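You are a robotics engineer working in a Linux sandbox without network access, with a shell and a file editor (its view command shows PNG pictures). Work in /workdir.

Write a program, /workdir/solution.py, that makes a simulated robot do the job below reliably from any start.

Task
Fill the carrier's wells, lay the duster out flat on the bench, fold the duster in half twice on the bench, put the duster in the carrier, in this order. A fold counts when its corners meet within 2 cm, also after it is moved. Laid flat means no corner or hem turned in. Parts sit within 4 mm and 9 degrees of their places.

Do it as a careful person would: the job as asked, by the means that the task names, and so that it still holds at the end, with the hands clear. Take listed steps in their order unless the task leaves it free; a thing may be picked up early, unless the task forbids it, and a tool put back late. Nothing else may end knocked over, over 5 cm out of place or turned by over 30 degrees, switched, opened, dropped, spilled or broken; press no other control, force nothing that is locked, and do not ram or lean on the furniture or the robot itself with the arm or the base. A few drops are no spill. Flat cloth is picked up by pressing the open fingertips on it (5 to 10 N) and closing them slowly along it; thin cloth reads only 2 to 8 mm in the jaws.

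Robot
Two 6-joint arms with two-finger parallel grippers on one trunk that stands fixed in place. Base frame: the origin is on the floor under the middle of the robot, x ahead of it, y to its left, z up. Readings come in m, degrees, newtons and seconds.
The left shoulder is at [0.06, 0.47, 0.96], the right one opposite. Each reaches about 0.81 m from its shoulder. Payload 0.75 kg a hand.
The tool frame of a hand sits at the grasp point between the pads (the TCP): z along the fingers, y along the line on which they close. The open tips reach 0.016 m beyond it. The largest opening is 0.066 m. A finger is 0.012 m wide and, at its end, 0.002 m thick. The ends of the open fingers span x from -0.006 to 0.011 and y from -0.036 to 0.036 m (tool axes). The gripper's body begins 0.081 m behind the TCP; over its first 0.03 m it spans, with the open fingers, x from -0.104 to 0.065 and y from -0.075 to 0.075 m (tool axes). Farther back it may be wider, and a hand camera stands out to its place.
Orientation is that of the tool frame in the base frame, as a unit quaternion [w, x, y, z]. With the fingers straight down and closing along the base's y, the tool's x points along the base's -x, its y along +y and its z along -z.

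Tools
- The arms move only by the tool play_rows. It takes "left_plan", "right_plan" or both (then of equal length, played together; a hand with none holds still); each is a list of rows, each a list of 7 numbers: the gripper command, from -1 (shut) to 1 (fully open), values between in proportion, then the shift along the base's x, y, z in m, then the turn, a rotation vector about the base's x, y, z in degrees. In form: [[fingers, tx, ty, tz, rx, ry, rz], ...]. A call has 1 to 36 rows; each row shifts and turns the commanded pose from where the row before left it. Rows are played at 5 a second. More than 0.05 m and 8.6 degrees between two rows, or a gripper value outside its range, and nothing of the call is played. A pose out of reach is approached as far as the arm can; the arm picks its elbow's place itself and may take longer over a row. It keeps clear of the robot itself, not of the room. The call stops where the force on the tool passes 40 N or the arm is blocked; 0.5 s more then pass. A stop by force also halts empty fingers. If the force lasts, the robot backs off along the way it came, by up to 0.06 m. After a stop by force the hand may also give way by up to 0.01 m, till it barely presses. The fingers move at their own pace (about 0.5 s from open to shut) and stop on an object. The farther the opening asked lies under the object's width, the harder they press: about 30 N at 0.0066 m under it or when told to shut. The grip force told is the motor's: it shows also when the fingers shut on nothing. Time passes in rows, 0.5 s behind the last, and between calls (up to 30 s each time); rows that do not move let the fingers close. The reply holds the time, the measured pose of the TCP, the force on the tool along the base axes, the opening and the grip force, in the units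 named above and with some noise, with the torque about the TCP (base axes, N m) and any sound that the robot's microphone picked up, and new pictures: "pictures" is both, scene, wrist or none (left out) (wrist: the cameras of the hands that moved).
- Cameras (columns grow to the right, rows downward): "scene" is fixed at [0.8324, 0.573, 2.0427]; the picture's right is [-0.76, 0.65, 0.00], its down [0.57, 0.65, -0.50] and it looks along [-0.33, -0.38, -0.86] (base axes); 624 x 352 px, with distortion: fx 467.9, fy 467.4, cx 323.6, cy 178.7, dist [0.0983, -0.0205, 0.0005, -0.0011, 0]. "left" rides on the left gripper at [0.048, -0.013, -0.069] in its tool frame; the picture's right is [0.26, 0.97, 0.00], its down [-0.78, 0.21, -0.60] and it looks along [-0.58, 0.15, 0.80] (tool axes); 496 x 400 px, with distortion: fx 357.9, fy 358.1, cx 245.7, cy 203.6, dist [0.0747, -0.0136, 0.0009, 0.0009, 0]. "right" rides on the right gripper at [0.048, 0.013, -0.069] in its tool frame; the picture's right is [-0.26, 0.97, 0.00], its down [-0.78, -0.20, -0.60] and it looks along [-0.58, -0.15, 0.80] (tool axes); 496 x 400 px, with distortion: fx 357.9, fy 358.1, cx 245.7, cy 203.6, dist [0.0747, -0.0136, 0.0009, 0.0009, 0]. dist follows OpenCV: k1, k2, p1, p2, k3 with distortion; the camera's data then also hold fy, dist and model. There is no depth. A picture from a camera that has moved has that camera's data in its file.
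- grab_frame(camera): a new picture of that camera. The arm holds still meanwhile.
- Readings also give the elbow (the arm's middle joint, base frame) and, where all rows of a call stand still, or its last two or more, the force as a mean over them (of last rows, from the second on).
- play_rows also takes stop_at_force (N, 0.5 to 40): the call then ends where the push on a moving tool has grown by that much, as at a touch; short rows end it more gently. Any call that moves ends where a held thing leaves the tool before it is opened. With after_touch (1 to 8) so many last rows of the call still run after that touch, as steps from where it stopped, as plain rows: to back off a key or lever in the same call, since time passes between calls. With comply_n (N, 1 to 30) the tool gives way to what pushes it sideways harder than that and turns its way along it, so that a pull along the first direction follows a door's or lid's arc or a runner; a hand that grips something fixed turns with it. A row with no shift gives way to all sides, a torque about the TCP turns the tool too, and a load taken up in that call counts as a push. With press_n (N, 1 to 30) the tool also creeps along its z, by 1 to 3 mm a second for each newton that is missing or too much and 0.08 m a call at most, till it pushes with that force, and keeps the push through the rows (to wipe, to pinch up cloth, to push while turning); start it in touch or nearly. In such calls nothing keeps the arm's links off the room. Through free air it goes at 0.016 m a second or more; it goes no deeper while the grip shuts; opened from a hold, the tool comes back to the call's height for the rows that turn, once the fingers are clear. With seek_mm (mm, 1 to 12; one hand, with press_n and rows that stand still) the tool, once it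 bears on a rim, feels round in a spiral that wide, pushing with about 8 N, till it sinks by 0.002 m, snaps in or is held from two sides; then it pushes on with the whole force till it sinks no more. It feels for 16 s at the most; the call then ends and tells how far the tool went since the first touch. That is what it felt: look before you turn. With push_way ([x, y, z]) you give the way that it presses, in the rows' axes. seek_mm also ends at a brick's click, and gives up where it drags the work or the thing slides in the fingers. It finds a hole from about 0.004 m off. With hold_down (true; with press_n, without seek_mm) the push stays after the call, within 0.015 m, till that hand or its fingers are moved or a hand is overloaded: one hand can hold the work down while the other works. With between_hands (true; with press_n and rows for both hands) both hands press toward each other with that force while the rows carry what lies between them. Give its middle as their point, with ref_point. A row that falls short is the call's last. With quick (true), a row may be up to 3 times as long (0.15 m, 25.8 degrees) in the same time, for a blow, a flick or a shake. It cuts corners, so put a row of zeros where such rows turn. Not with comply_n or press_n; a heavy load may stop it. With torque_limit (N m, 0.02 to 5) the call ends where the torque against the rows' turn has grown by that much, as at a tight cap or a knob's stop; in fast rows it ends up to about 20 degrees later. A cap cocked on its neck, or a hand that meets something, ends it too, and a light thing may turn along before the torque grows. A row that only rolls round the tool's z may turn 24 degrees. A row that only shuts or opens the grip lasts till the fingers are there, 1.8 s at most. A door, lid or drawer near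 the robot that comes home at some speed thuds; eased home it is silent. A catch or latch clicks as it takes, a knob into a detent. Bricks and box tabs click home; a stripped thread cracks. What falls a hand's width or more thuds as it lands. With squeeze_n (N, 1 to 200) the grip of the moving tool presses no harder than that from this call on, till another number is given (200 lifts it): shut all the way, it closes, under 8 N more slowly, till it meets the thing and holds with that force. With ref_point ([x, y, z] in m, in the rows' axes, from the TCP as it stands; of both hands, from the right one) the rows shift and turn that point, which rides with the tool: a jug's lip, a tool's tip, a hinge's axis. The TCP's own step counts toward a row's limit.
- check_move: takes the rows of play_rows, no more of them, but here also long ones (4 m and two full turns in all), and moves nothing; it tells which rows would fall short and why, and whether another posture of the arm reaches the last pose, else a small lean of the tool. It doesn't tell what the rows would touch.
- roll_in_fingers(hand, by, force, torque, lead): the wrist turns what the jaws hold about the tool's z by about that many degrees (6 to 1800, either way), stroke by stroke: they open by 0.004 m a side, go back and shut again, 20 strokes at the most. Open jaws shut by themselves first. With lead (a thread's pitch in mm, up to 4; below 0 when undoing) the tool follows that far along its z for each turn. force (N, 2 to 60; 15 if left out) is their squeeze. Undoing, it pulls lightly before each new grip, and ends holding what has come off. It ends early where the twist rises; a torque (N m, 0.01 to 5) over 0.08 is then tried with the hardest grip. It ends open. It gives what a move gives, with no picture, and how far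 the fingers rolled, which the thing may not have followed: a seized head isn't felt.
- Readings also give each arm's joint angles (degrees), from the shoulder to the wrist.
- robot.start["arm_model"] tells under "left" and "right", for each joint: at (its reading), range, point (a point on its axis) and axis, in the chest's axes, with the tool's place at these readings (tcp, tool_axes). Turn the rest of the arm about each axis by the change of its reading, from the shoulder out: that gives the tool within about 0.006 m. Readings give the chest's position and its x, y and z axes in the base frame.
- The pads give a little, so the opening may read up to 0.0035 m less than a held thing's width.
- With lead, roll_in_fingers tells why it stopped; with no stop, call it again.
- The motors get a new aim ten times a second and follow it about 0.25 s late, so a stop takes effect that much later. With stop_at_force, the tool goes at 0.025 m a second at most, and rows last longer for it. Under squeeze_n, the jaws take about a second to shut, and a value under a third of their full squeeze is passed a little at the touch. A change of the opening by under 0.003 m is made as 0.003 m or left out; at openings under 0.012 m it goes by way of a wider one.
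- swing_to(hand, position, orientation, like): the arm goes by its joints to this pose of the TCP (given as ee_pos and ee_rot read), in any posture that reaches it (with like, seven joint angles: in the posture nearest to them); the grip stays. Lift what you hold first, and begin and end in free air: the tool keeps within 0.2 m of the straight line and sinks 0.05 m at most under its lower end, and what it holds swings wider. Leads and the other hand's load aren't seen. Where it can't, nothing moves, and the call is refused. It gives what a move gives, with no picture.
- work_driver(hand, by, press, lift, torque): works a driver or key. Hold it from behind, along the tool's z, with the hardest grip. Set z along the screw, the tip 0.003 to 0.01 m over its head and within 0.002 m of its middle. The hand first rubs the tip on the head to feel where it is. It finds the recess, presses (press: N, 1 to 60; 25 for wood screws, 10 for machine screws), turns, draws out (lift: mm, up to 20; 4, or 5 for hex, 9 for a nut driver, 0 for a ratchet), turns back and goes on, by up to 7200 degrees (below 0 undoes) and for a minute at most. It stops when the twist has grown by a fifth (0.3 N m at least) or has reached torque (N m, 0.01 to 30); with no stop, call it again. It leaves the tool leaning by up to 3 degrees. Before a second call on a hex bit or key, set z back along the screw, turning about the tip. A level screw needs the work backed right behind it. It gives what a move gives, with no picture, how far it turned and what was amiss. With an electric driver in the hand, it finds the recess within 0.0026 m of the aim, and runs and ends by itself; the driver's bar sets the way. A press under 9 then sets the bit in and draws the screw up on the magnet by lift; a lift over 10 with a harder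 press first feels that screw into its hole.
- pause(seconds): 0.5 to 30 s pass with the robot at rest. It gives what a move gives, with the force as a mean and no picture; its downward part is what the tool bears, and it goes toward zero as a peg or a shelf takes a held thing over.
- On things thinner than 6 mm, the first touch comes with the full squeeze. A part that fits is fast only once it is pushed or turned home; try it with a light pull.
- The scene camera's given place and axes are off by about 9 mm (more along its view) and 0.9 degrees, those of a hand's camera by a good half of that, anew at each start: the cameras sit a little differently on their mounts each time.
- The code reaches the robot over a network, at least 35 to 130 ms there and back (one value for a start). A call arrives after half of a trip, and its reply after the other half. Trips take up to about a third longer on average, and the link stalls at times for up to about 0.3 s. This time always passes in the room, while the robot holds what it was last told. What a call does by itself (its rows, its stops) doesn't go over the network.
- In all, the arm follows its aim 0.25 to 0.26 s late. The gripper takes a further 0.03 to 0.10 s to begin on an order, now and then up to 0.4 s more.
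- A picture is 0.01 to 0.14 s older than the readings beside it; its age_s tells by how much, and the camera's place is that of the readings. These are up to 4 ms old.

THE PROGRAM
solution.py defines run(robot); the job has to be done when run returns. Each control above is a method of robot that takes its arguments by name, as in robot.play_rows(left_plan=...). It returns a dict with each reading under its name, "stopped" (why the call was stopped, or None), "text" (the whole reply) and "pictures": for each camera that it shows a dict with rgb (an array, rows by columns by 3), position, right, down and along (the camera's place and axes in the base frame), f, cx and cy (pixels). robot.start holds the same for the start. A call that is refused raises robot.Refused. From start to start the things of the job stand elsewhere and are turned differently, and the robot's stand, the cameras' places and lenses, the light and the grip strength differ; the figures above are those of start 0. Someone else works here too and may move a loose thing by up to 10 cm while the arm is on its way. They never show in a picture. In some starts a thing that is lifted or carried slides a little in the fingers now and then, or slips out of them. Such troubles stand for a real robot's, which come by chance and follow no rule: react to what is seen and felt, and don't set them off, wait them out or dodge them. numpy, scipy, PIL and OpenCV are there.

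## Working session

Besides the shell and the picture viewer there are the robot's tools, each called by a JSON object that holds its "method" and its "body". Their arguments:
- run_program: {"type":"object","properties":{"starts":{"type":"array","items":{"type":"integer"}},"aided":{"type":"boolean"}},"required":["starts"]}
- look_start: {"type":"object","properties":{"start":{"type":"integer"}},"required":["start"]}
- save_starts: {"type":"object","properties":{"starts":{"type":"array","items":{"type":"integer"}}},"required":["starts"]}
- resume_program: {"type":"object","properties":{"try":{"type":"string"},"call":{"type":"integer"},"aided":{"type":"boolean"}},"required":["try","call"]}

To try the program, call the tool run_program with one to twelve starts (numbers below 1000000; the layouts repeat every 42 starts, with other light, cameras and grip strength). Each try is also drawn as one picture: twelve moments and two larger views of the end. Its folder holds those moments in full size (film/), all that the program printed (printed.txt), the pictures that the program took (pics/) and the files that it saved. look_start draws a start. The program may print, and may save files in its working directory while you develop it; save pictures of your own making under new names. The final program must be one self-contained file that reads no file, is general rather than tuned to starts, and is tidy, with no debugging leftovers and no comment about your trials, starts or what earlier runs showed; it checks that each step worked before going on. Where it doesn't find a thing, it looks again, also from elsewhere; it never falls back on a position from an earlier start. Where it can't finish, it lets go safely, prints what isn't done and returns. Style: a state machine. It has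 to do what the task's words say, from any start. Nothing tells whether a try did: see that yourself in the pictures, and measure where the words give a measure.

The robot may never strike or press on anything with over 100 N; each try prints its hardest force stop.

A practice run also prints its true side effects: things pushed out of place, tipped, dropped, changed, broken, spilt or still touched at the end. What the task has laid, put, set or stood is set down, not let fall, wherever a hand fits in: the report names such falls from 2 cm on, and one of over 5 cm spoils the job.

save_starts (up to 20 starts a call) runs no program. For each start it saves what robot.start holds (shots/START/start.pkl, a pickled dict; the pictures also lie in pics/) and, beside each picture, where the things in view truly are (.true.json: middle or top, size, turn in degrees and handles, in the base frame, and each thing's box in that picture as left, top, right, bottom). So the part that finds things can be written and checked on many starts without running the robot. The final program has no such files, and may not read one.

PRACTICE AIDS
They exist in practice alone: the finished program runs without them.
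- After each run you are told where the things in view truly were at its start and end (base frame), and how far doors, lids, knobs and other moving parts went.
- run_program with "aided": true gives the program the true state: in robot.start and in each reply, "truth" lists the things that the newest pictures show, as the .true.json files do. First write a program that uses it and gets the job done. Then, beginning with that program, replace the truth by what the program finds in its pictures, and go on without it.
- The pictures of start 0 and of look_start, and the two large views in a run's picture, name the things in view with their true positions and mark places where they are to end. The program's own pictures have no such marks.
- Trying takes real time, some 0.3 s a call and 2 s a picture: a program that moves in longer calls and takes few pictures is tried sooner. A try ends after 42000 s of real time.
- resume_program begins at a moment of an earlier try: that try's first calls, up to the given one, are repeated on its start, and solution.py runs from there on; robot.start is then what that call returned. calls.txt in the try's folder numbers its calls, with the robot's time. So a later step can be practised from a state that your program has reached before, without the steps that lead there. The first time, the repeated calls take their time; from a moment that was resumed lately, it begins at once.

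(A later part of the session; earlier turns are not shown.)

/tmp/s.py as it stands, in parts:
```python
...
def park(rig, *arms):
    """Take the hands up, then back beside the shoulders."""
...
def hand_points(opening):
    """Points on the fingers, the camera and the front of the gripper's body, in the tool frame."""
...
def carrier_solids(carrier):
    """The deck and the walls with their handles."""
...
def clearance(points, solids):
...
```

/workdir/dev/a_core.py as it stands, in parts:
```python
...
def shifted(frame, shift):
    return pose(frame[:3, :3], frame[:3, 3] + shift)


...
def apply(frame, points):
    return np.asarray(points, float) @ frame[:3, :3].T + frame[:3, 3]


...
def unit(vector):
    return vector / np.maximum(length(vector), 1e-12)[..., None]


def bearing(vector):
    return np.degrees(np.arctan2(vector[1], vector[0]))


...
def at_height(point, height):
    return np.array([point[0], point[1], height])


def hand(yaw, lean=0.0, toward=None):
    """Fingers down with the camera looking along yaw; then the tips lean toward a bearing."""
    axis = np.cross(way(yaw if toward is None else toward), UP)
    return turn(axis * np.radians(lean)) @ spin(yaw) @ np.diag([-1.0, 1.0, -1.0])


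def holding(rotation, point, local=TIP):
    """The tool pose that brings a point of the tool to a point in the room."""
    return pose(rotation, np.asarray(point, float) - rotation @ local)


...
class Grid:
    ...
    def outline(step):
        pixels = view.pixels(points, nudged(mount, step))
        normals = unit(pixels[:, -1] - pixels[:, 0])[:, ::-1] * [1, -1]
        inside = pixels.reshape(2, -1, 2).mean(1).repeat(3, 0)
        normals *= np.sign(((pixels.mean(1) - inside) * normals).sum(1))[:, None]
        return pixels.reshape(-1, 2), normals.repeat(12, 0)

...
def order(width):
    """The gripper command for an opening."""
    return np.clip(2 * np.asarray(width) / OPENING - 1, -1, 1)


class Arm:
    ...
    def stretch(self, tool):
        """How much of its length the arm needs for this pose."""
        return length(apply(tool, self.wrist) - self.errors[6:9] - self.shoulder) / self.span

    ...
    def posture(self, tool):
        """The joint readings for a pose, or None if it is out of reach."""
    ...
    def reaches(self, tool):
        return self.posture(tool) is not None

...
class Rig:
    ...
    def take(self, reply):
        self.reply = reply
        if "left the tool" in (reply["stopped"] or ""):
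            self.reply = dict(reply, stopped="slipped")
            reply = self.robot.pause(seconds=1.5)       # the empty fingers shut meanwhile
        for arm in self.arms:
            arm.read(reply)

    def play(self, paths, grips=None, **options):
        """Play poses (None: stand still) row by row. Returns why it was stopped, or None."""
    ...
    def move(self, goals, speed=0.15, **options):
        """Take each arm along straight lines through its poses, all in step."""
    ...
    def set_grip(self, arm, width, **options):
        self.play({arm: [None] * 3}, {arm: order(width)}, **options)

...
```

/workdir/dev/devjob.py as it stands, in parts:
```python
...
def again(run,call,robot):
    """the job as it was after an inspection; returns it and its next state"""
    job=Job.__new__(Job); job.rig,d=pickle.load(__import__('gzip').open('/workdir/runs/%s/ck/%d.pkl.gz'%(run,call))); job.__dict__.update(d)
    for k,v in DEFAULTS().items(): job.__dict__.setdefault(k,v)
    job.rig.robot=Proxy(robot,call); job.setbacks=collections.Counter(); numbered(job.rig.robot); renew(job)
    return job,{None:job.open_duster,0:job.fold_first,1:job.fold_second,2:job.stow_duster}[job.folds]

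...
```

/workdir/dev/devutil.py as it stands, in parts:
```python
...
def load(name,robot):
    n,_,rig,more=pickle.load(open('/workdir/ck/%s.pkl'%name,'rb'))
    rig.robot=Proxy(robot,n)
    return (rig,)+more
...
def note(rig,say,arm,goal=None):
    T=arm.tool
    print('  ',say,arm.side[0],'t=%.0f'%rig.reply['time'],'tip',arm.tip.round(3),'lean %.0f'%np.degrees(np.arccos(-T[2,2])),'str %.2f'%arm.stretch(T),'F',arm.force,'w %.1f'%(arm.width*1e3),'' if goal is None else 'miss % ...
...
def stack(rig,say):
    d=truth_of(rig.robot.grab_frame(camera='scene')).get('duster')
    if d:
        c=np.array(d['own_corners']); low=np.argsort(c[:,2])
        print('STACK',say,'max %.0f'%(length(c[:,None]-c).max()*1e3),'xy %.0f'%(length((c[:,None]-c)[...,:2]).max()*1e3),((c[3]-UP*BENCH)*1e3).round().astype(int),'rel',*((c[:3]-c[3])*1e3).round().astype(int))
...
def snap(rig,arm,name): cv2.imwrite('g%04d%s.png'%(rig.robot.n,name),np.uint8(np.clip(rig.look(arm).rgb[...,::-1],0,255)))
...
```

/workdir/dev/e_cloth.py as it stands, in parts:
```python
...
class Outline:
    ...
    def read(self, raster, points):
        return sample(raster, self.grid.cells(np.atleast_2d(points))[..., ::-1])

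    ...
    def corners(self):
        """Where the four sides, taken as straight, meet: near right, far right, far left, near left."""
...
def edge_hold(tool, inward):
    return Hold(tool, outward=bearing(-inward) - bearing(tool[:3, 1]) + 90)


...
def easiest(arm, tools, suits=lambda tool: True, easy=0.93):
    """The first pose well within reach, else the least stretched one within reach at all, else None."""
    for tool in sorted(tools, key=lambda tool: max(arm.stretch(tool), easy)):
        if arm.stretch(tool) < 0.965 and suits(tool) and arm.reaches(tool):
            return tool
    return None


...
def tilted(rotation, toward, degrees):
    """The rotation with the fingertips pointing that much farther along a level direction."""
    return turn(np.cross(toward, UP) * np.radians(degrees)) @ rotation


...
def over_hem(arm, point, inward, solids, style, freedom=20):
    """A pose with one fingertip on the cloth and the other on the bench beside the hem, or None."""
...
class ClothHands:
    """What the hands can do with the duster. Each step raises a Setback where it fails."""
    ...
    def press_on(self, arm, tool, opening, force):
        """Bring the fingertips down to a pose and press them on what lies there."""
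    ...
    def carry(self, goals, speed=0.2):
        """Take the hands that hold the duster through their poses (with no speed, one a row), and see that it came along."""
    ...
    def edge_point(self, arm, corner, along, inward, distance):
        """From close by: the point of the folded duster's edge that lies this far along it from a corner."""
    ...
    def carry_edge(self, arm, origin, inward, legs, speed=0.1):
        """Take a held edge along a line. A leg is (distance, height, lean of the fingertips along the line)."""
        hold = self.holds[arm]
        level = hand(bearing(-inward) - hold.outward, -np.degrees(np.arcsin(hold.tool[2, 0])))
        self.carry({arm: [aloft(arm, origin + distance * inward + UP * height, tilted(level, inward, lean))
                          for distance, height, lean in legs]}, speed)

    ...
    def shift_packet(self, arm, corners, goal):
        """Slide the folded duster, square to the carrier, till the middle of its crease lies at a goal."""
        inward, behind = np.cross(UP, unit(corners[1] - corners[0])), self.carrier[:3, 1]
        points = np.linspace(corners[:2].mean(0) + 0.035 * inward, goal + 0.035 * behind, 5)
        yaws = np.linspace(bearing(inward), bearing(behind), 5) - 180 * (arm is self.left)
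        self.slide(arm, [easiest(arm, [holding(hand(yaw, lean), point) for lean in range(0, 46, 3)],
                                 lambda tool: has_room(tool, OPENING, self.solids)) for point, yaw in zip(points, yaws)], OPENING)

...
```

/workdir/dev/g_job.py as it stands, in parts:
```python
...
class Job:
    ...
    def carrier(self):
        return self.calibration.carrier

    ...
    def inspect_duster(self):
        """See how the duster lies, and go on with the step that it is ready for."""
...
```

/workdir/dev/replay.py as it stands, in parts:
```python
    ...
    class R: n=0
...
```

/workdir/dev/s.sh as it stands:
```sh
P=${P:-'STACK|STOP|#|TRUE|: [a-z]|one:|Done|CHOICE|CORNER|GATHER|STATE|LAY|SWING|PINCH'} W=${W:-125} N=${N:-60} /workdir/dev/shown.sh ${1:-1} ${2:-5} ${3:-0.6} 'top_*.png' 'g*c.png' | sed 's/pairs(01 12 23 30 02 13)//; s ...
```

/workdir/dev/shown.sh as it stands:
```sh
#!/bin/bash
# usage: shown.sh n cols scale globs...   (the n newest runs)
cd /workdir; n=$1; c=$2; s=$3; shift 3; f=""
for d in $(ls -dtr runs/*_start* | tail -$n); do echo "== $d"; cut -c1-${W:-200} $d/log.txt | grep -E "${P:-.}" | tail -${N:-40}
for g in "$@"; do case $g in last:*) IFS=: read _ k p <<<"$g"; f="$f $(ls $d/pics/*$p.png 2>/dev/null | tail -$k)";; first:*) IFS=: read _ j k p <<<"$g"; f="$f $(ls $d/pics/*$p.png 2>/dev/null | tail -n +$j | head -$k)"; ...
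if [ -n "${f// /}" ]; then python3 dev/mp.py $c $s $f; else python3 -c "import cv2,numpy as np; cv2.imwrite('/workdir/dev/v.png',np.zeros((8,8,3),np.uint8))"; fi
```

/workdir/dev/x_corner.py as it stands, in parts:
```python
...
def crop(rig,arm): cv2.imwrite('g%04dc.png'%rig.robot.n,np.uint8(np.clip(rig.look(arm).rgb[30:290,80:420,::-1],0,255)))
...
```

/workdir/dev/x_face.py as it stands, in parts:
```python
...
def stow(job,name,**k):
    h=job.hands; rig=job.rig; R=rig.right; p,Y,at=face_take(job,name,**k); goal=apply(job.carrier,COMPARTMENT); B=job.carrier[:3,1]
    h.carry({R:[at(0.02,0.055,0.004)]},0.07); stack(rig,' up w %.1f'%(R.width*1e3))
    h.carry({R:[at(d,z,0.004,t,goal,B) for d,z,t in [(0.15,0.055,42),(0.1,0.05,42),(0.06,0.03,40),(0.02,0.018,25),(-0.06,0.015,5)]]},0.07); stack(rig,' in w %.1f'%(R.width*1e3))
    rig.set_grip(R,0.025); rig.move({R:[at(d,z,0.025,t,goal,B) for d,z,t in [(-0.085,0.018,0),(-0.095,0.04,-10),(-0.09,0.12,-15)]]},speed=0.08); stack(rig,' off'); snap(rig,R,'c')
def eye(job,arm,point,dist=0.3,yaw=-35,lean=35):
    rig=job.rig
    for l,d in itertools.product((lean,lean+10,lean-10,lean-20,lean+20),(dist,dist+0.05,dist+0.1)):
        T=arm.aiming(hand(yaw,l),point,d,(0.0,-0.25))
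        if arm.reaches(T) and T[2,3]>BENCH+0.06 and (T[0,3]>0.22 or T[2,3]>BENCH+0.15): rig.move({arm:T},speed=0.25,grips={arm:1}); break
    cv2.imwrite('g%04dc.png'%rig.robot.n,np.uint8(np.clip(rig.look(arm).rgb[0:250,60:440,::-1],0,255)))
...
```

{"method": "resume_program", "body": {"try": "154_start21", "call": 448, "aided": true}}

```text
start 21: the program ran to its end; ended at 953 s after 72 calls; force stops 0; side effects: none; picture: runs/158_start21/film.png
truly, at the start (base frame, m): screen spray middle [0.56, -0.301, 0.796], turned -95.0 degrees; contact cleaner middle [0.571, -0.172, 0.791], turned -95.0 degrees; dusting brush middle [0.582, -0.047, 0.784], turned -95.0 degrees; heat paste middle [0.554, -0.366, 0.767], turned -95.0 degrees; solder dispenser middle [0.565, -0.237, 0.775], turned -95.0 degrees; fuse pack middle [0.576, -0.107, 0.77], turned -95.0 degrees; duster middle [0.501, 0.265, 0.761], its own corners [[0.476, 0.273, 0.741], [0.418, 0.207, 0.761], [0.625, 0.231, 0.741], [0.544, 0.368, 0.742]], 24% lying open; carrier top [0.38, -0.115, 0.744], turned -93.0 degrees; folded blue t-shirt middle [0.426, -0.588, 0.769], turned -92.0 degrees; folded blue t-shirt middle [0.432, -0.595, 0.749], turned -95.0 degrees
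truly, at the end (base frame, m): screen spray middle [0.436, -0.264, 0.796], turned -59.0 degrees; contact cleaner middle [0.433, -0.327, 0.791], turned -110.0 degrees; dusting brush middle [0.369, -0.26, 0.784], turned -148.0 degrees; heat paste middle [0.365, -0.323, 0.767], turned -100.0 degrees; solder dispenser middle [0.298, -0.257, 0.775], turned -78.0 degrees; fuse pack middle [0.294, -0.318, 0.77], turned -94.0 degrees; duster middle [0.507, 0.234, 0.751], its own corners [[0.478, 0.234, 0.741], [0.49, 0.355, 0.741], [0.561, 0.334, 0.741], [0.405, 0.226, 0.747]], 33% lying open; bench top [0.568, -0.111, 0.74], turned -93.0 degrees; carrier top [0.373, -0.116, 0.744], turned -94.0 degrees; folded blue t-shirt middle [0.426, -0.588, 0.769], turned -92.0 degrees; blue plug middle [0.347, 0.689, 0.746], turned -93.0 degrees; white plug middle [0.347, 0.744, 0.746], turned -93.0 degrees; blue lead middle [0.477, 0.68, 0.743]; white lead middle [0.481, 0.734, 0.743]; yellow plug middle [0.359, 0.798, 0.746], turned -93.0 degrees; house-call carrier middle [0.369, -0.181, 0.757], turned -94.0 degrees
```

```bash
cd /workdir; dev/s.sh 1 4 0.7
```

```text
== runs/158_start21
462 PINCH r t=832 lean 31 w 4.5 
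463 PINCH up r t=833 lean 30 w 4.2 
466 STACK taken max 15 xy 15 [316 221 1] rel [1 3 1] [-1 8 2] [-5 -6 5]
470 STACK stowed max 20 xy 20 [293 -33 5] rel [1 0 2] [3 1 4] [ -6 -17 5]
475 TRUE open 0.26 top 0.77 [ 3 20 19 2 19 5] z [ 7 9 10 5]
476 STACK seen max 20 xy 20 [293 -33 5] rel [1 0 2] [3 1 4] [ -6 -17 5]
478 STATE folds None t=858
478 CHOICE inf None
484 PINCH l t=878 lean 27 w 0.0 
485 PINCH failed l t=879 lean 26 w 0.0 
494 PINCH l t=897 lean 26 w 2.2 
504 TRUE open 0.31 top 0.78 [ 91 196 238 114 125 98] z [ 1 1 1 27]
504 STATE folds None t=918
504 CHOICE 2.0 (86, 93, array([0.4296, 0.192 ]))
514 TRUE open 0.31 top 0.779 [ 90 201 240 115 127 98] z [ 1 1 1 21]
514 STATE folds None t=935
514 CHOICE 3.3 (100, 90, array([0.4036, 0.1479]))
521 Not done: the duster is not laid flat and folded twice; the duster is not in the carrier.
```

```bash
cd /workdir/dev; sed -n '460,470p' ../runs/158_start21/calls.txt | cut -c1-110; grep -E "^(46[2-9]|47[05])" ../runs/158_start21/log.txt | cut -c1-150 | sed 's/  */ /g'
cat > x_in.py <<'E'
from x_face import *
def held(robot,n):
    job,st=again('154_start21',449,robot); rig=job.rig; rig.robot.n=n; rig.take(robot.start); h=job.hands; R=rig.right; R.grip=rig.left.grip=-1.0
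    q=job.outline.corners(); Y=np.cross(UP,unit(q[1]-q[0])); p=q[:2].mean(0); h.holds[R]=edge_hold(over_hem(R,p,Y,h.solids,CREASE[0]),Y); return job,p,Y
E
cat > ../solution.py <<'E'
import sys; sys.path.insert(0,'/workdir/dev')
from x_in import *
@guarded
def run(robot):
    job,p,Y=held(robot,464); h=job.hands; rig=job.rig; L,R=rig.arms; goal=apply(job.carrier,COMPARTMENT); B=job.carrier[:3,1]
    def see(s): stack(rig,s+' tip %s'%((R.tip-UP*BENCH)*1e3).round()); eye(job,L,at_height(R.tip+0.055*B,BENCH+0.02),0.33,-80,15)
    see('free'); h.carry_edge(R,p,Y,[(0.05,0.062,15)],speed=0.08); see('up')
    for leg in [(0.17, 0.062, 15), (0.11, 0.055, 20), (0.07, 0.03, 20), (-0.04, 0.017, 3)]:
        h.carry_edge(R,goal,B,[leg],speed=0.07); see('%.2f'%leg[0])
    rig.set_grip(R,GAPE); see('open'); h.carry_edge(R,goal,B,[(-0.052, 0.022, -10), (-0.066, 0.04, -15), (-0.066, 0.12, -15)], speed=0.08); see('off')
E
```

```text
460 828.9 s play_rows
461 831.8 s play_rows
462 832.8 s play_rows
463 835.4 s play_rows
464 836.5 s play_rows
465 836.5 s grab_frame
466 841.6 s play_rows
467 843.4 s play_rows
468 846.0 s play_rows
469 846.0 s grab_frame
470 848.4 s play_rows
462 PINCH r t=832 tip [0.385 0.11 0.748] lean 31 str 0.93 F [-2.8 -7.7 3.7] w 4.5 
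463 PINCH up r t=833 tip [0.381 0.114 0.76 ] lean 30 str 0.93 F [ 1. 2. -2.9] w 4.2 
465 carried r t=836 tip [0.389 0.111 0.801] lean 33 str 0.93 F [ 4.4 9.1 -3.1] w 4.2 miss [ 1. -1. 1.] 
466 STACK taken max 15 xy 15 [316 221 1] rel [1 3 1] [-1 8 2] [-5 -6 5]
467 carried r t=842 tip [ 0.369 -0.162 0.773] lean 26 str 0.59 F [ 3. 2.9 -3.5] w 4.2 miss [ -0. 2. -12.] 
469 carried r t=846 tip [ 0.366 -0.181 0.865] lean 26 str 0.67 F [ 0.2 0.9 -3.5] w 36.2 miss [ 1. -5. -1.] 
470 STACK stowed max 20 xy 20 [293 -33 5] rel [1 0 2] [3 1 4] [ -6 -17 5]
475 SHAPE area 0.0295 sides [174. 168. 178. 168.] corners [-5. -6. -4. -9.] strays [-4. -3. -2. -6.] [4. 2. 2. 2.] at [ 0.2989 -0.2031]
475 TRUE open 0.26 top 0.77 pairs(01 12 23 30 02 13) [ 3. 20. 19. 2. 19. 5.] z [ 7. 9. 10. 5.]
```

{"method": "resume_program", "body": {"try": "158_start21", "call": 463, "aided": true}}

```text
start 21: the program ran to its end; ended at 863 s after 31 calls; force stops 0; side effects: none; picture: runs/159_start21/film.png
truly, at the start (base frame, m): screen spray middle [0.56, -0.301, 0.796], turned -95.0 degrees; contact cleaner middle [0.571, -0.172, 0.791], turned -95.0 degrees; dusting brush middle [0.582, -0.047, 0.784], turned -95.0 degrees; heat paste middle [0.554, -0.366, 0.767], turned -95.0 degrees; solder dispenser middle [0.565, -0.237, 0.775], turned -95.0 degrees; fuse pack middle [0.576, -0.107, 0.77], turned -95.0 degrees; duster middle [0.501, 0.265, 0.761], its own corners [[0.476, 0.273, 0.741], [0.418, 0.207, 0.761], [0.625, 0.231, 0.741], [0.544, 0.368, 0.742]], 24% lying open; carrier top [0.38, -0.115, 0.744], turned -93.0 degrees; folded blue t-shirt middle [0.426, -0.588, 0.769], turned -92.0 degrees; folded blue t-shirt middle [0.432, -0.595, 0.749],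 turned -95.0 degrees
truly, at the end (base frame, m): screen spray middle [0.436, -0.264, 0.796], turned -59.0 degrees; contact cleaner middle [0.433, -0.327, 0.791], turned -110.0 degrees; dusting brush middle [0.369, -0.26, 0.784], turned -148.0 degrees; heat paste middle [0.365, -0.323, 0.767], turned -100.0 degrees; solder dispenser middle [0.298, -0.257, 0.775], turned -78.0 degrees; fuse pack middle [0.294, -0.318, 0.77], turned -94.0 degrees; duster middle [0.374, -0.105, 0.749], its own corners [[0.291, -0.028, 0.747], [0.293, -0.027, 0.749], [0.284, -0.045, 0.75], [0.29, -0.028, 0.745]], 27% lying open; bench top [0.568, -0.111, 0.74], turned -93.0 degrees; carrier top [0.373, -0.116, 0.744], turned -94.0 degrees; house-call carrier middle [0.369, -0.18, 0.757], turned -94.0 degrees; long steel tray middle [0.568, -0.207, 0.746], turned -95.0 degrees; folded blue t-shirt middle [0.426, -0.588, 0.769], turned -92.0 degrees; folded blue t-shirt middle [0.432, -0.595, 0.749], turned -95.0 degrees
```

```bash
cd /workdir; dev/s.sh 1 4 1.0
```

```text
== runs/159_start21
465 STACK free tip [381 114 20] max 9 xy 9 [314 235 1] rel [2 2 1] [1 9 2] [-2 1 4]
469 STACK up tip [385 120 84] max 15 xy 15 [319 219 1] rel [1 3 1] [0 6 2] [-6 -8 4]
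473 STACK 0.17 tip [385 48 70] max 16 xy 16 [317 159 1] rel [1 2 1] [0 5 2] [ -6 -10 5]
477 STACK 0.11 tip [378 -9 63] max 18 xy 17 [310 107 1] rel [2 3 1] [1 5 3] [ -6 -11 5]
481 STACK 0.07 tip [374 -49 36] max 22 xy 22 [297 73 1] rel [1 1 1] [2 3 3] [ -7 -17 5]
485 STACK -0.04 tip [ 369 -160 23] max 21 xy 21 [290 -30 5] rel [1 1 2] [3 2 3] [ -6 -17 5]
489 STACK open tip [ 369 -160 23] max 21 xy 21 [290 -28 5] rel [1 0 2] [3 2 4] [ -6 -17 5]
493 STACK off tip [ 367 -184 125] max 20 xy 20 [290 -28 5] rel [1 0 2] [3 1 4] [ -6 -17 5]
```

View /workdir/dev/v.png

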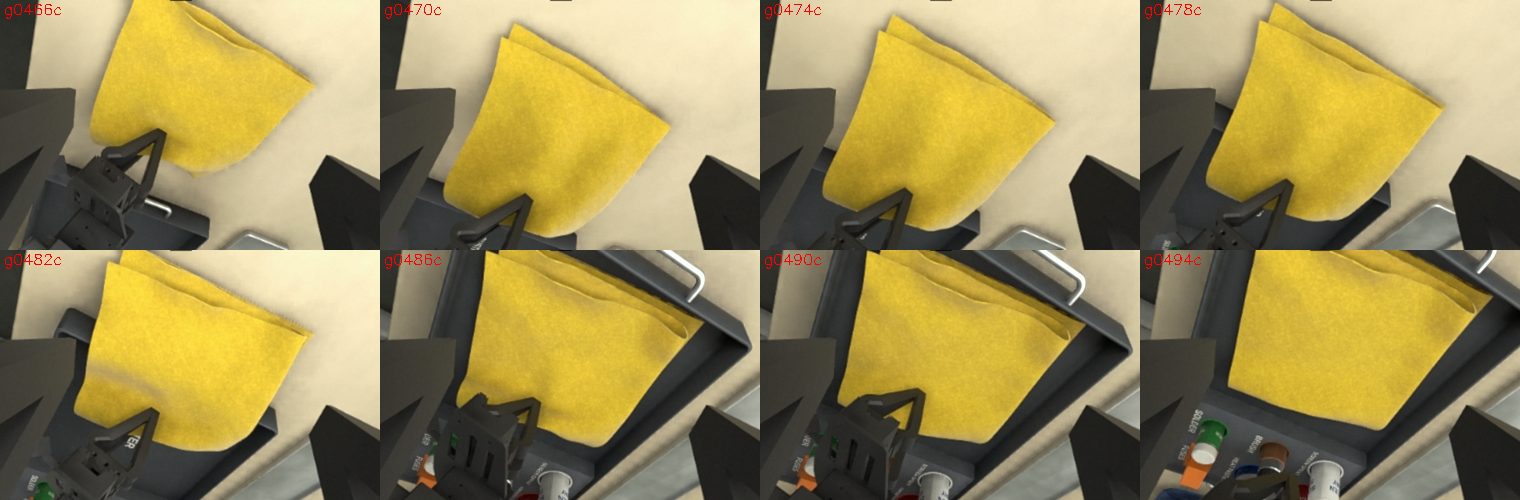

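```bash
cd /workdir/dev; cat > x_saw.py <<'E'
from x_face import *
def place(job,y,x=-0.03):
    h=job.hands; rig=job.rig; g=apply(job.carrier,(x,y,0)); park(rig,rig.right); h.shift_packet(rig.left,job.outline.corners(),g); job.expected=g+0.085*job.carrier[:3,1]; job.inspect_duster()
def saw_take(job,name,tl=45,depth=0.04,wide=0.06,pin=0.125,amp=0.015,adv=0.005,pics=True,share=0.5):
    h=job.hands; rig=job.rig; R=rig.right; L=rig.left; q=job.outline.corners(); X=unit(q[1]-q[0]); Y=np.cross(UP,X); park(rig,L)
    p=h.edge_point(R,q[0],X,Y,SIDE/2*share); stack(rig,name+' start')
    def at(d,z,w,t=tl,o=p,Y=Y,x=0): return holding(hand(bearing(Y)-90,t,bearing(Y)),o+d*Y+UP*z+x*X,TIP-(0,w/2,0))
    print('PINCH reach',[(R.reaches(t),round(R.stretch(t),3),round(clearance(apply(t,hand_points(wide))+UP*0.005,h.solids),3)) for t in (at(-0.012,0,wide),at(depth,0,wide,x=amp))])
    rig.move({R:at(-0.03,0.08,wide)})
    if pin: P=easiest(L,[holding(hand(yaw,45,yaw-90),p+pin*Y) for yaw in bearing(Y)-np.arange(88,120,5)]); h.press_on(L,P,0,5)
    h.press_on(R,at(-0.012,0,wide),wide,3); z=apply(R.tool,TIP-(0,wide/2,0))[2]-BENCH
    n=int(round((depth+0.005)/adv/2))*4; D=np.linspace(-0.005,depth,n); S=amp*np.tile([1,0,-1,0],n//4)
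    rig.play({R:[at(d,z,wide,x=x) for d,x in zip(D,S)]},press_n=2,push_way=DOWN); f=apply(R.tool,TIP-(0,wide/2,0)); d=(f-p)@Y; x=(f-p)@X; z=f[2]-BENCH; print('PINCH under',round(d,3),round(x,3),round(z,3),R.force); stack(rig,' under')
    if pics: crop(rig,R)
    W=np.r_[np.linspace(wide,0,9)[1:],0]; rig.play({R:[at(d-0.003*k,z+0.006*k,max(w,0.004),x=x) for w,k in zip(W,np.minimum(np.arange(1,10)/4,1))]},{R:order(W)}); note(rig,'PINCH',R)
    if pics: crop(rig,R)
    if pin: rig.move({L:[shifted(P,UP*0.03),shifted(P,0.12*(UP+Y))]},speed=0.1)
    return p,Y,at
def stow(job,name,depth=0.04,**k):
    h=job.hands; rig=job.rig; R=rig.right; p,Y,at=saw_take(job,name,depth=depth,**k); goal=apply(job.carrier,COMPARTMENT); B=job.carrier[:3,1]
    h.carry({R:[at(0.0,0.055,0.004)]},0.07); stack(rig,' up w %.1f'%(R.width*1e3)); eye(job,rig.left,at_height(R.tip+0.055*B,BENCH+0.02),0.33,-80,15)
    h.carry({R:[at(d,z,0.004,t,goal,B) for d,z,t in [(0.17,0.055,42),(0.11,0.05,42),(0.07,0.03,40),(0.03,0.018,25),(depth-0.09,0.012,5)]]},0.07); stack(rig,' in w %.1f'%(R.width*1e3))
    rig.set_grip(R,0.03); rig.move({R:[at(d,z,0.03,t,goal,B) for d,z,t in [(-0.085,0.018,-5),(-0.095,0.04,-12),(-0.09,0.12,-15)]]},speed=0.08); stack(rig,' off'); eye(job,rig.left,goal,0.33,-80,15)
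E
cat > ../solution.py <<'E'
import sys; sys.path.insert(0,'/workdir/dev')
from x_saw import *
@guarded
def run(robot):
    job,st=again('154_start21',449,robot); place(job,0.295,-0.04); stow(job,'A')
E
```

```text
(no output)
```

{"method": "resume_program", "body": {"try": "154_start21", "call": 448, "aided": true}}

```text
start 21: the program ran to its end; ended at 870 s after 41 calls; force stops 1, the hardest at 40 N; side effects: none; picture: runs/160_start21/film.png
truly, at the start (base frame, m): screen spray middle [0.56, -0.301, 0.796], turned -95.0 degrees; contact cleaner middle [0.571, -0.172, 0.791], turned -95.0 degrees; dusting brush middle [0.582, -0.047, 0.784], turned -95.0 degrees; heat paste middle [0.554, -0.366, 0.767], turned -95.0 degrees; solder dispenser middle [0.565, -0.237, 0.775], turned -95.0 degrees; fuse pack middle [0.576, -0.107, 0.77], turned -95.0 degrees; duster middle [0.501, 0.265, 0.761], its own corners [[0.476, 0.273, 0.741], [0.418, 0.207, 0.761], [0.625, 0.231, 0.741], [0.544, 0.368, 0.742]], 24% lying open; carrier top [0.38, -0.115, 0.744], turned -93.0 degrees; folded blue t-shirt middle [0.426, -0.588, 0.769], turned -92.0 degrees; folded blue t-shirt middle [0.432, -0.595, 0.749], turned -95.0 degrees
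truly, at the end (base frame, m): screen spray middle [0.436, -0.268, 0.796], turned -59.0 degrees; contact cleaner middle [0.433, -0.331, 0.791], turned -109.0 degrees; dusting brush middle [0.368, -0.265, 0.784], turned -147.0 degrees; heat paste middle [0.365, -0.327, 0.767], turned -99.0 degrees; solder dispenser middle [0.297, -0.262, 0.775], turned -77.0 degrees; fuse pack middle [0.294, -0.323, 0.77], turned -94.0 degrees; duster middle [0.373, -0.092, 0.748], its own corners [[0.301, -0.006, 0.752], [0.299, -0.006, 0.756], [0.297, -0.008, 0.756], [0.301, -0.007, 0.745]], 25% lying open; bench top [0.568, -0.111, 0.74], turned -93.0 degrees; carrier top [0.372, -0.12, 0.744], turned -93.0 degrees; house-call carrier middle [0.368, -0.185, 0.757], turned -93.0 degrees; long steel tray middle [0.568, -0.207, 0.746], turned -95.0 degrees; folded blue t-shirt middle [0.426, -0.588, 0.769], turned -92.0 degrees; folded blue t-shirt middle [0.432, -0.595, 0.749], turned -95.0 degrees
```

```bash
cd /workdir; dev/s.sh 1 6 0.75
```

```text
== runs/160_start21
457 TRUE open 0.26 top 0.756 [6 8 5 3 5 8] z [2 3 5 1]
458 STACK seen max 8 xy 8 [278 284 1] rel [2 2 1] [1 8 2] [-2 1 4]
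460 STATE folds 2 t=822
464 STACK A start max 8 xy 8 [278 284 1] rel [2 2 1] [1 8 2] [-2 1 4]
464 PINCH reach [(True, np.float64(0.86), np.float64(0.003)), (False, np.float64(0.947), np.float64(0.003))]
474 STOP row 6 (right hand): the force on the tool passed its limit at 40 N (the reading
474 PINCH under 0.003 0.001 0.004 [2.8 4.2 0.8]
475 STACK under max 9 xy 9 [280 284 1] rel [2 2 1] [1 8 2] [-3 0 5]
477 PINCH r t=849 lean 46 w 3.5 
481 STACK up w 3.5 max 8 xy 8 [280 261 1] rel [2 2 1] [1 7 2] [-2 0 4]
485 STACK in w 3.2 max 12 xy 4 [301 -7 5] rel [0 1 7] [-2 1 11] [-4 -1 11]
488 STACK off max 12 xy 4 [301 -7 5] rel [0 1 7] [-2 1 11] [-4 -1 11]
```

View /workdir/dev/v.png

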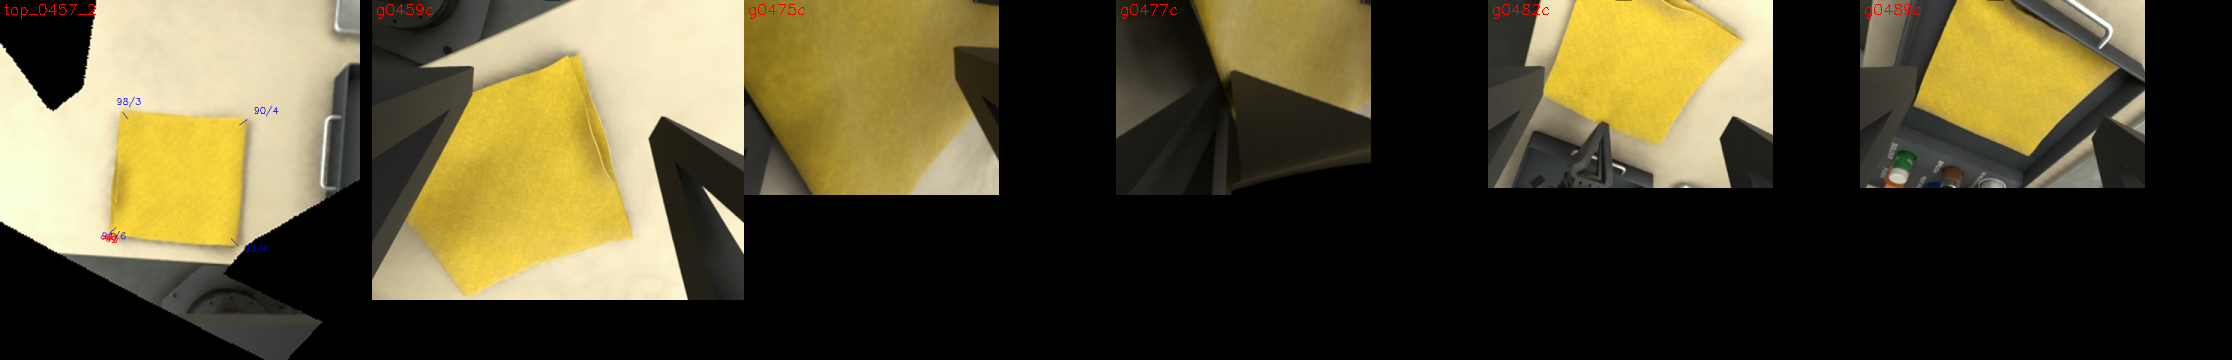

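```bash
cd /workdir/dev; python3 - <<'E'
s=open('x_saw.py').read()
s=s.replace("rig.play({R:[at(d,z,wide,x=x) for d,x in zip(D,S)]},press_n=2,push_way=DOWN);","print('PINCH down',round(z,4),R.force,R.slack.round(3)); rig.play({R:[at(d,z+lift,wide,x=x) for d,x in zip(D,S)]});")
s=s.replace("pics=True,share=0.5):","pics=True,share=0.5,lift=0.0015):")
s=s.replace("(depth-0.09,0.012,5)","(depth-0.095,0.012,5)")
open('x_saw.py','w').write(s)
E
cat > ../solution.py <<'E'
import sys; sys.path.insert(0,'/workdir/dev')
from x_saw import *
@guarded
def run(robot):
    job,st=again('160_start21',460,robot); stow(job,'A',tl=40,wide=0.066,depth=0.035,amp=0.012)
E
```

```text
(no output)
```

{"method": "resume_program", "body": {"try": "160_start21", "call": 459, "aided": true}}

```text
start 21: the program ran to its end; ended at 872 s after 30 calls; force stops 0; side effects: none; picture: runs/161_start21/film.png
truly, at the start (base frame, m): screen spray middle [0.56, -0.301, 0.796], turned -95.0 degrees; contact cleaner middle [0.571, -0.172, 0.791], turned -95.0 degrees; dusting brush middle [0.582, -0.047, 0.784], turned -95.0 degrees; heat paste middle [0.554, -0.366, 0.767], turned -95.0 degrees; solder dispenser middle [0.565, -0.237, 0.775], turned -95.0 degrees; fuse pack middle [0.576, -0.107, 0.77], turned -95.0 degrees; duster middle [0.501, 0.265, 0.761], its own corners [[0.476, 0.273, 0.741], [0.418, 0.207, 0.761], [0.625, 0.231, 0.741], [0.544, 0.368, 0.742]], 24% lying open; carrier top [0.38, -0.115, 0.744], turned -93.0 degrees; folded blue t-shirt middle [0.426, -0.588, 0.769], turned -92.0 degrees; folded blue t-shirt middle [0.432, -0.595, 0.749], turned -95.0 degrees
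truly, at the end (base frame, m): screen spray middle [0.436, -0.264, 0.796], turned -59.0 degrees; contact cleaner middle [0.433, -0.327, 0.791], turned -110.0 degrees; dusting brush middle [0.369, -0.26, 0.784], turned -148.0 degrees; heat paste middle [0.365, -0.323, 0.767], turned -100.0 degrees; solder dispenser middle [0.298, -0.257, 0.775], turned -78.0 degrees; fuse pack middle [0.294, -0.318, 0.77], turned -94.0 degrees; duster middle [0.369, -0.136, 0.748], its own corners [[0.297, -0.05, 0.746], [0.295, -0.048, 0.748], [0.292, -0.054, 0.75], [0.297, -0.05, 0.745]], 25% lying open; bench top [0.568, -0.111, 0.74], turned -93.0 degrees; carrier top [0.373, -0.116, 0.744], turned -94.0 degrees; house-call carrier middle [0.369, -0.18, 0.757], turned -94.0 degrees; long steel tray middle [0.568, -0.207, 0.746], turned -95.0 degrees; folded blue t-shirt middle [0.426, -0.588, 0.769], turned -92.0 degrees; folded blue t-shirt middle [0.432, -0.595, 0.749], turned -95.0 degrees
```

```bash
cd /workdir; dev/s.sh 1 4 0.9
```

```text
== runs/161_start21
464 STACK A start max 8 xy 8 [278 284 1] rel [2 2 1] [1 8 2] [-2 1 4]
464 PINCH reach [(True, np.float64(0.884), np.float64(0.003)), (False, np.float64(0.962), np.float64(0.003))]
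473 PINCH down 0.004 [-3.57 -6.34 5.65] [ 0.003 0.018 -0.006 0.003 -0.004 -0.003]
474 PINCH under 0.032 0.001 0.004 [ -6.4 -11.2 6.5]
475 STACK under max 8 xy 8 [280 284 1] rel [2 2 1] [1 8 2] [-2 1 5]
477 PINCH r t=851 lean 40 w 4.5 
481 STACK up w 3.5 max 8 xy 8 [277 231 1] rel [1 3 1] [1 7 2] [-2 0 5]
485 STACK in w 3.2 max 7 xy 4 [297 -50 5] rel [0 1 1] [-2 2 3] [-4 -1 6]
488 STACK off max 8 xy 7 [297 -50 5] rel [0 0 1] [-2 2 3] [-5 -4 5]
```

View /workdir/dev/v.png

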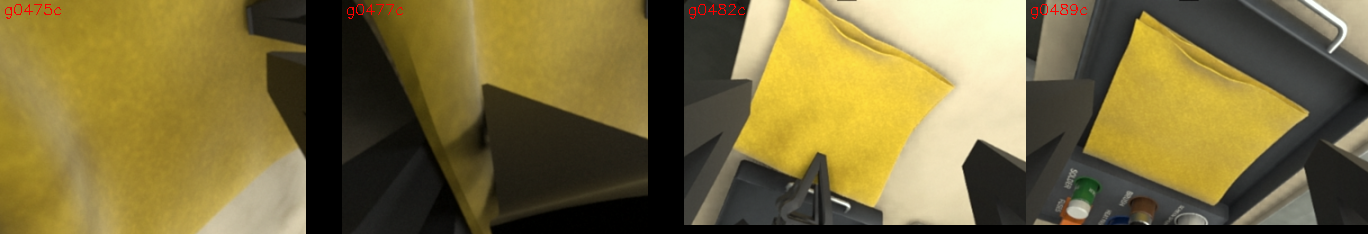

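```bash
cd /workdir/dev; python3 - <<'E'
s=open('x_saw.py').read()
s=s.replace("h.press_on(R,at(-0.012,0,wide),wide,3);","h.press_on(R,at(-0.02,0,wide),wide,3); snap(rig,R,'c');")
s=s.replace("n=int(round((depth+0.005)/adv/2))*4; D=np.linspace(-0.005,depth,n)","n=int(round((depth+0.015)/adv/2))*4; D=np.linspace(-0.015,depth,n)")
s=s.replace("(depth-0.095,0.012,5)","(depth-0.078,0.012,5)").replace("stack(rig,' under')\n    if pics: crop(rig,R)","stack(rig,' under')\n    if pics: snap(rig,R,'c')")
open('x_saw.py','w').write(s)
E
cat > ../solution.py <<'E'
import sys; sys.path.insert(0,'/workdir/dev')
from x_saw import *
@guarded
def run(robot):
    job,st=again('160_start21',460,robot); stow(job,'A',tl=36,wide=0.066,depth=0.025,amp=0.012,pin=0)
E
```

```text
(no output)
```

{"method": "resume_program", "body": {"try": "160_start21", "call": 459, "aided": true}}

```text
start 21: the program ran to its end; ended at 863 s after 26 calls; force stops 0; side effects: none; picture: runs/162_start21/film.png
truly, at the start (base frame, m): screen spray middle [0.56, -0.301, 0.796], turned -95.0 degrees; contact cleaner middle [0.571, -0.172, 0.791], turned -95.0 degrees; dusting brush middle [0.582, -0.047, 0.784], turned -95.0 degrees; heat paste middle [0.554, -0.366, 0.767], turned -95.0 degrees; solder dispenser middle [0.565, -0.237, 0.775], turned -95.0 degrees; fuse pack middle [0.576, -0.107, 0.77], turned -95.0 degrees; duster middle [0.501, 0.265, 0.761], its own corners [[0.476, 0.273, 0.741], [0.418, 0.207, 0.761], [0.625, 0.231, 0.741], [0.544, 0.368, 0.742]], 24% lying open; carrier top [0.38, -0.115, 0.744], turned -93.0 degrees; folded blue t-shirt middle [0.426, -0.588, 0.769], turned -92.0 degrees; folded blue t-shirt middle [0.432, -0.595, 0.749], turned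 -95.0 degrees
truly, at the end (base frame, m): screen spray middle [0.436, -0.264, 0.796], turned -59.0 degrees; contact cleaner middle [0.433, -0.327, 0.791], turned -110.0 degrees; dusting brush middle [0.369, -0.26, 0.784], turned -148.0 degrees; heat paste middle [0.365, -0.323, 0.767], turned -100.0 degrees; solder dispenser middle [0.298, -0.257, 0.775], turned -78.0 degrees; fuse pack middle [0.294, -0.318, 0.77], turned -94.0 degrees; duster middle [0.367, -0.11, 0.748], its own corners [[0.298, -0.022, 0.746], [0.296, -0.02, 0.748], [0.293, -0.026, 0.749], [0.296, -0.023, 0.745]], 26% lying open; bench top [0.568, -0.111, 0.74], turned -93.0 degrees; carrier top [0.373, -0.116, 0.744], turned -94.0 degrees; house-call carrier middle [0.369, -0.18, 0.757], turned -94.0 degrees; long steel tray middle [0.568, -0.207, 0.746], turned -95.0 degrees; folded blue t-shirt middle [0.426, -0.588, 0.769], turned -92.0 degrees; folded blue t-shirt middle [0.432, -0.595, 0.749], turned -95.0 degrees
```

```bash
cd /workdir; dev/s.sh 1 5 0.7; grep EDGE runs/162_start21/log.txt
```

```text
== runs/162_start21
464 STACK A start max 8 xy 8 [278 284 1] rel [2 2 1] [1 8 2] [-2 1 4]
464 PINCH reach [(True, np.float64(0.903), np.float64(0.003)), (False, np.float64(0.966), np.float64(0.003))]
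470 PINCH down 0.0038 [-2.95 -5.63 6.03] [ 0.003 0.018 -0.007 0.003 -0.004 -0.003]
471 PINCH under 0.024 0.001 0.004 [ -7.1 -12.7 9.3]
472 STACK under max 9 xy 9 [279 291 1] rel [1 2 1] [1 8 2] [-3 0 4]
474 PINCH r t=845 lean 36 w 4.2 
477 STACK up w 4.2 max 11 xy 11 [273 242 1] rel [2 2 1] [1 6 3] [-4 -4 4]
481 STACK in w 4.2 max 7 xy 6 [296 -23 5] rel [2 1 1] [0 2 3] [-3 -2 5]
484 STACK off max 7 xy 7 [296 -23 5] rel [2 1 1] [0 3 3] [-3 -3 4]
463    EDGE 0.0063 0.0040
```

View /workdir/dev/v.png

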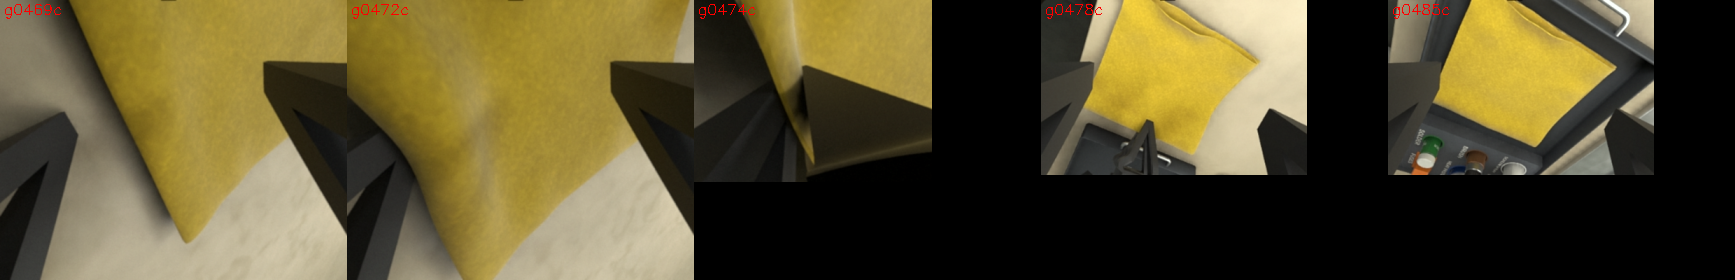

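```bash
cd /workdir/dev; cat > t48.py <<'E'
from replay import *
lay=pickle.load(open('/workdir/ck/layouts.pkl','rb'))
_,_,rig,more=pickle.load(open('/workdir/ck/filled_34.pkl','rb'))
h=ClothHands(rig); L,R=rig.arms; R.allows=lambda j:True
def J(c,x,y,tl,d,dy=0,side=0):
    Y=way(bearing(c[:3,1])+dy); T=holding(tilted(hand(bearing(Y)-90,side),Y,tl),apply(c,(x,y,0))+d*Y,TIP-(0,0.033,0)); j=R.posture(T)
    return '%.2f/%s/%d'%(R.stretch(T),'--' if j is None else '%d,%d'%tuple(np.degrees(j)[3:5]),clearance(apply(T,hand_points(0.066))*[1,1,0]+np.maximum(apply(T,hand_points(0.066))[:,2:]+0.003,BENCH+0.02)*UP,carrier_solids(c))*1e3)
for tl in (45,40,36): print('run',tl,[J(lay[21],-0.04,0.295,tl,d) for d in (-0.012,0.03)])
for k in (21,8,0,32,12,15,13,3,34):
    print(k,lay[k][:2,3],int(bearing(lay[k][:3,0])),*['  '+' '.join(J(lay[k],x,0.285,38,d,dy) for d in (-0.02,0.027)) for x,dy in ((0,0),(-0.035,0),(-0.035,10))])
E
python3 t48.py
```

```text
run 45 ['0.87/57,23/2', '0.93/44,27/20']
run 40 ['0.89/41,27/9', '0.95/32,34/20']
run 36 ['0.91/32,32/14', '0.97/25,41/20']
21 [ 0.3766 -0.1799] -3   0.91/38,33/3 0.98/--/19   0.88/40,28/3 0.95/30,35/19   0.90/43,36/3 0.96/35,43/19
8 [ 0.3836 -0.1839] -3   0.91/38,33/3 0.98/--/19   0.88/40,28/3 0.95/31,35/19   0.90/43,37/3 0.96/35,43/19
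0 [ 0.4147 -0.1938] 5   0.91/43,38/3 0.97/35,44/19   0.87/46,33/3 0.93/38,37/19   0.90/46,42/3 0.95/40,46/19
32 [ 0.3945 -0.1938] -4   0.91/39,34/3 0.98/--/19   0.88/41,29/3 0.95/31,36/19   0.90/43,38/3 0.96/36,44/19
12 [ 0.3495 -0.2208] -4   0.83/48,25/3 0.90/38,29/19   0.80/51,21/3 0.87/39,25/19   0.82/52,29/3 0.88/44,32/19
15 [ 0.3413 -0.2538] -5   0.78/56,22/3 0.85/45,25/19   0.75/60,18/3 0.82/47,21/19   0.78/58,27/3 0.83/50,28/19
13 [ 0.3973 -0.357 ] 2   0.71/65,31/3 0.76/61,30/19   0.66/72,27/3 0.71/67,26/19   0.69/64,35/3 0.73/62,34/19
3 [ 0.3413 -0.3288] -5   0.69/71,22/3 0.75/62,22/19   0.66/79,19/3 0.72/67,18/19   0.68/70,27/3 0.74/64,26/19
34 [ 0.4293 -0.353 ] 2   0.75/60,34/3 0.80/55,34/19   0.71/66,30/3 0.76/61,30/19   0.74/59,38/3 0.77/57,37/19
```

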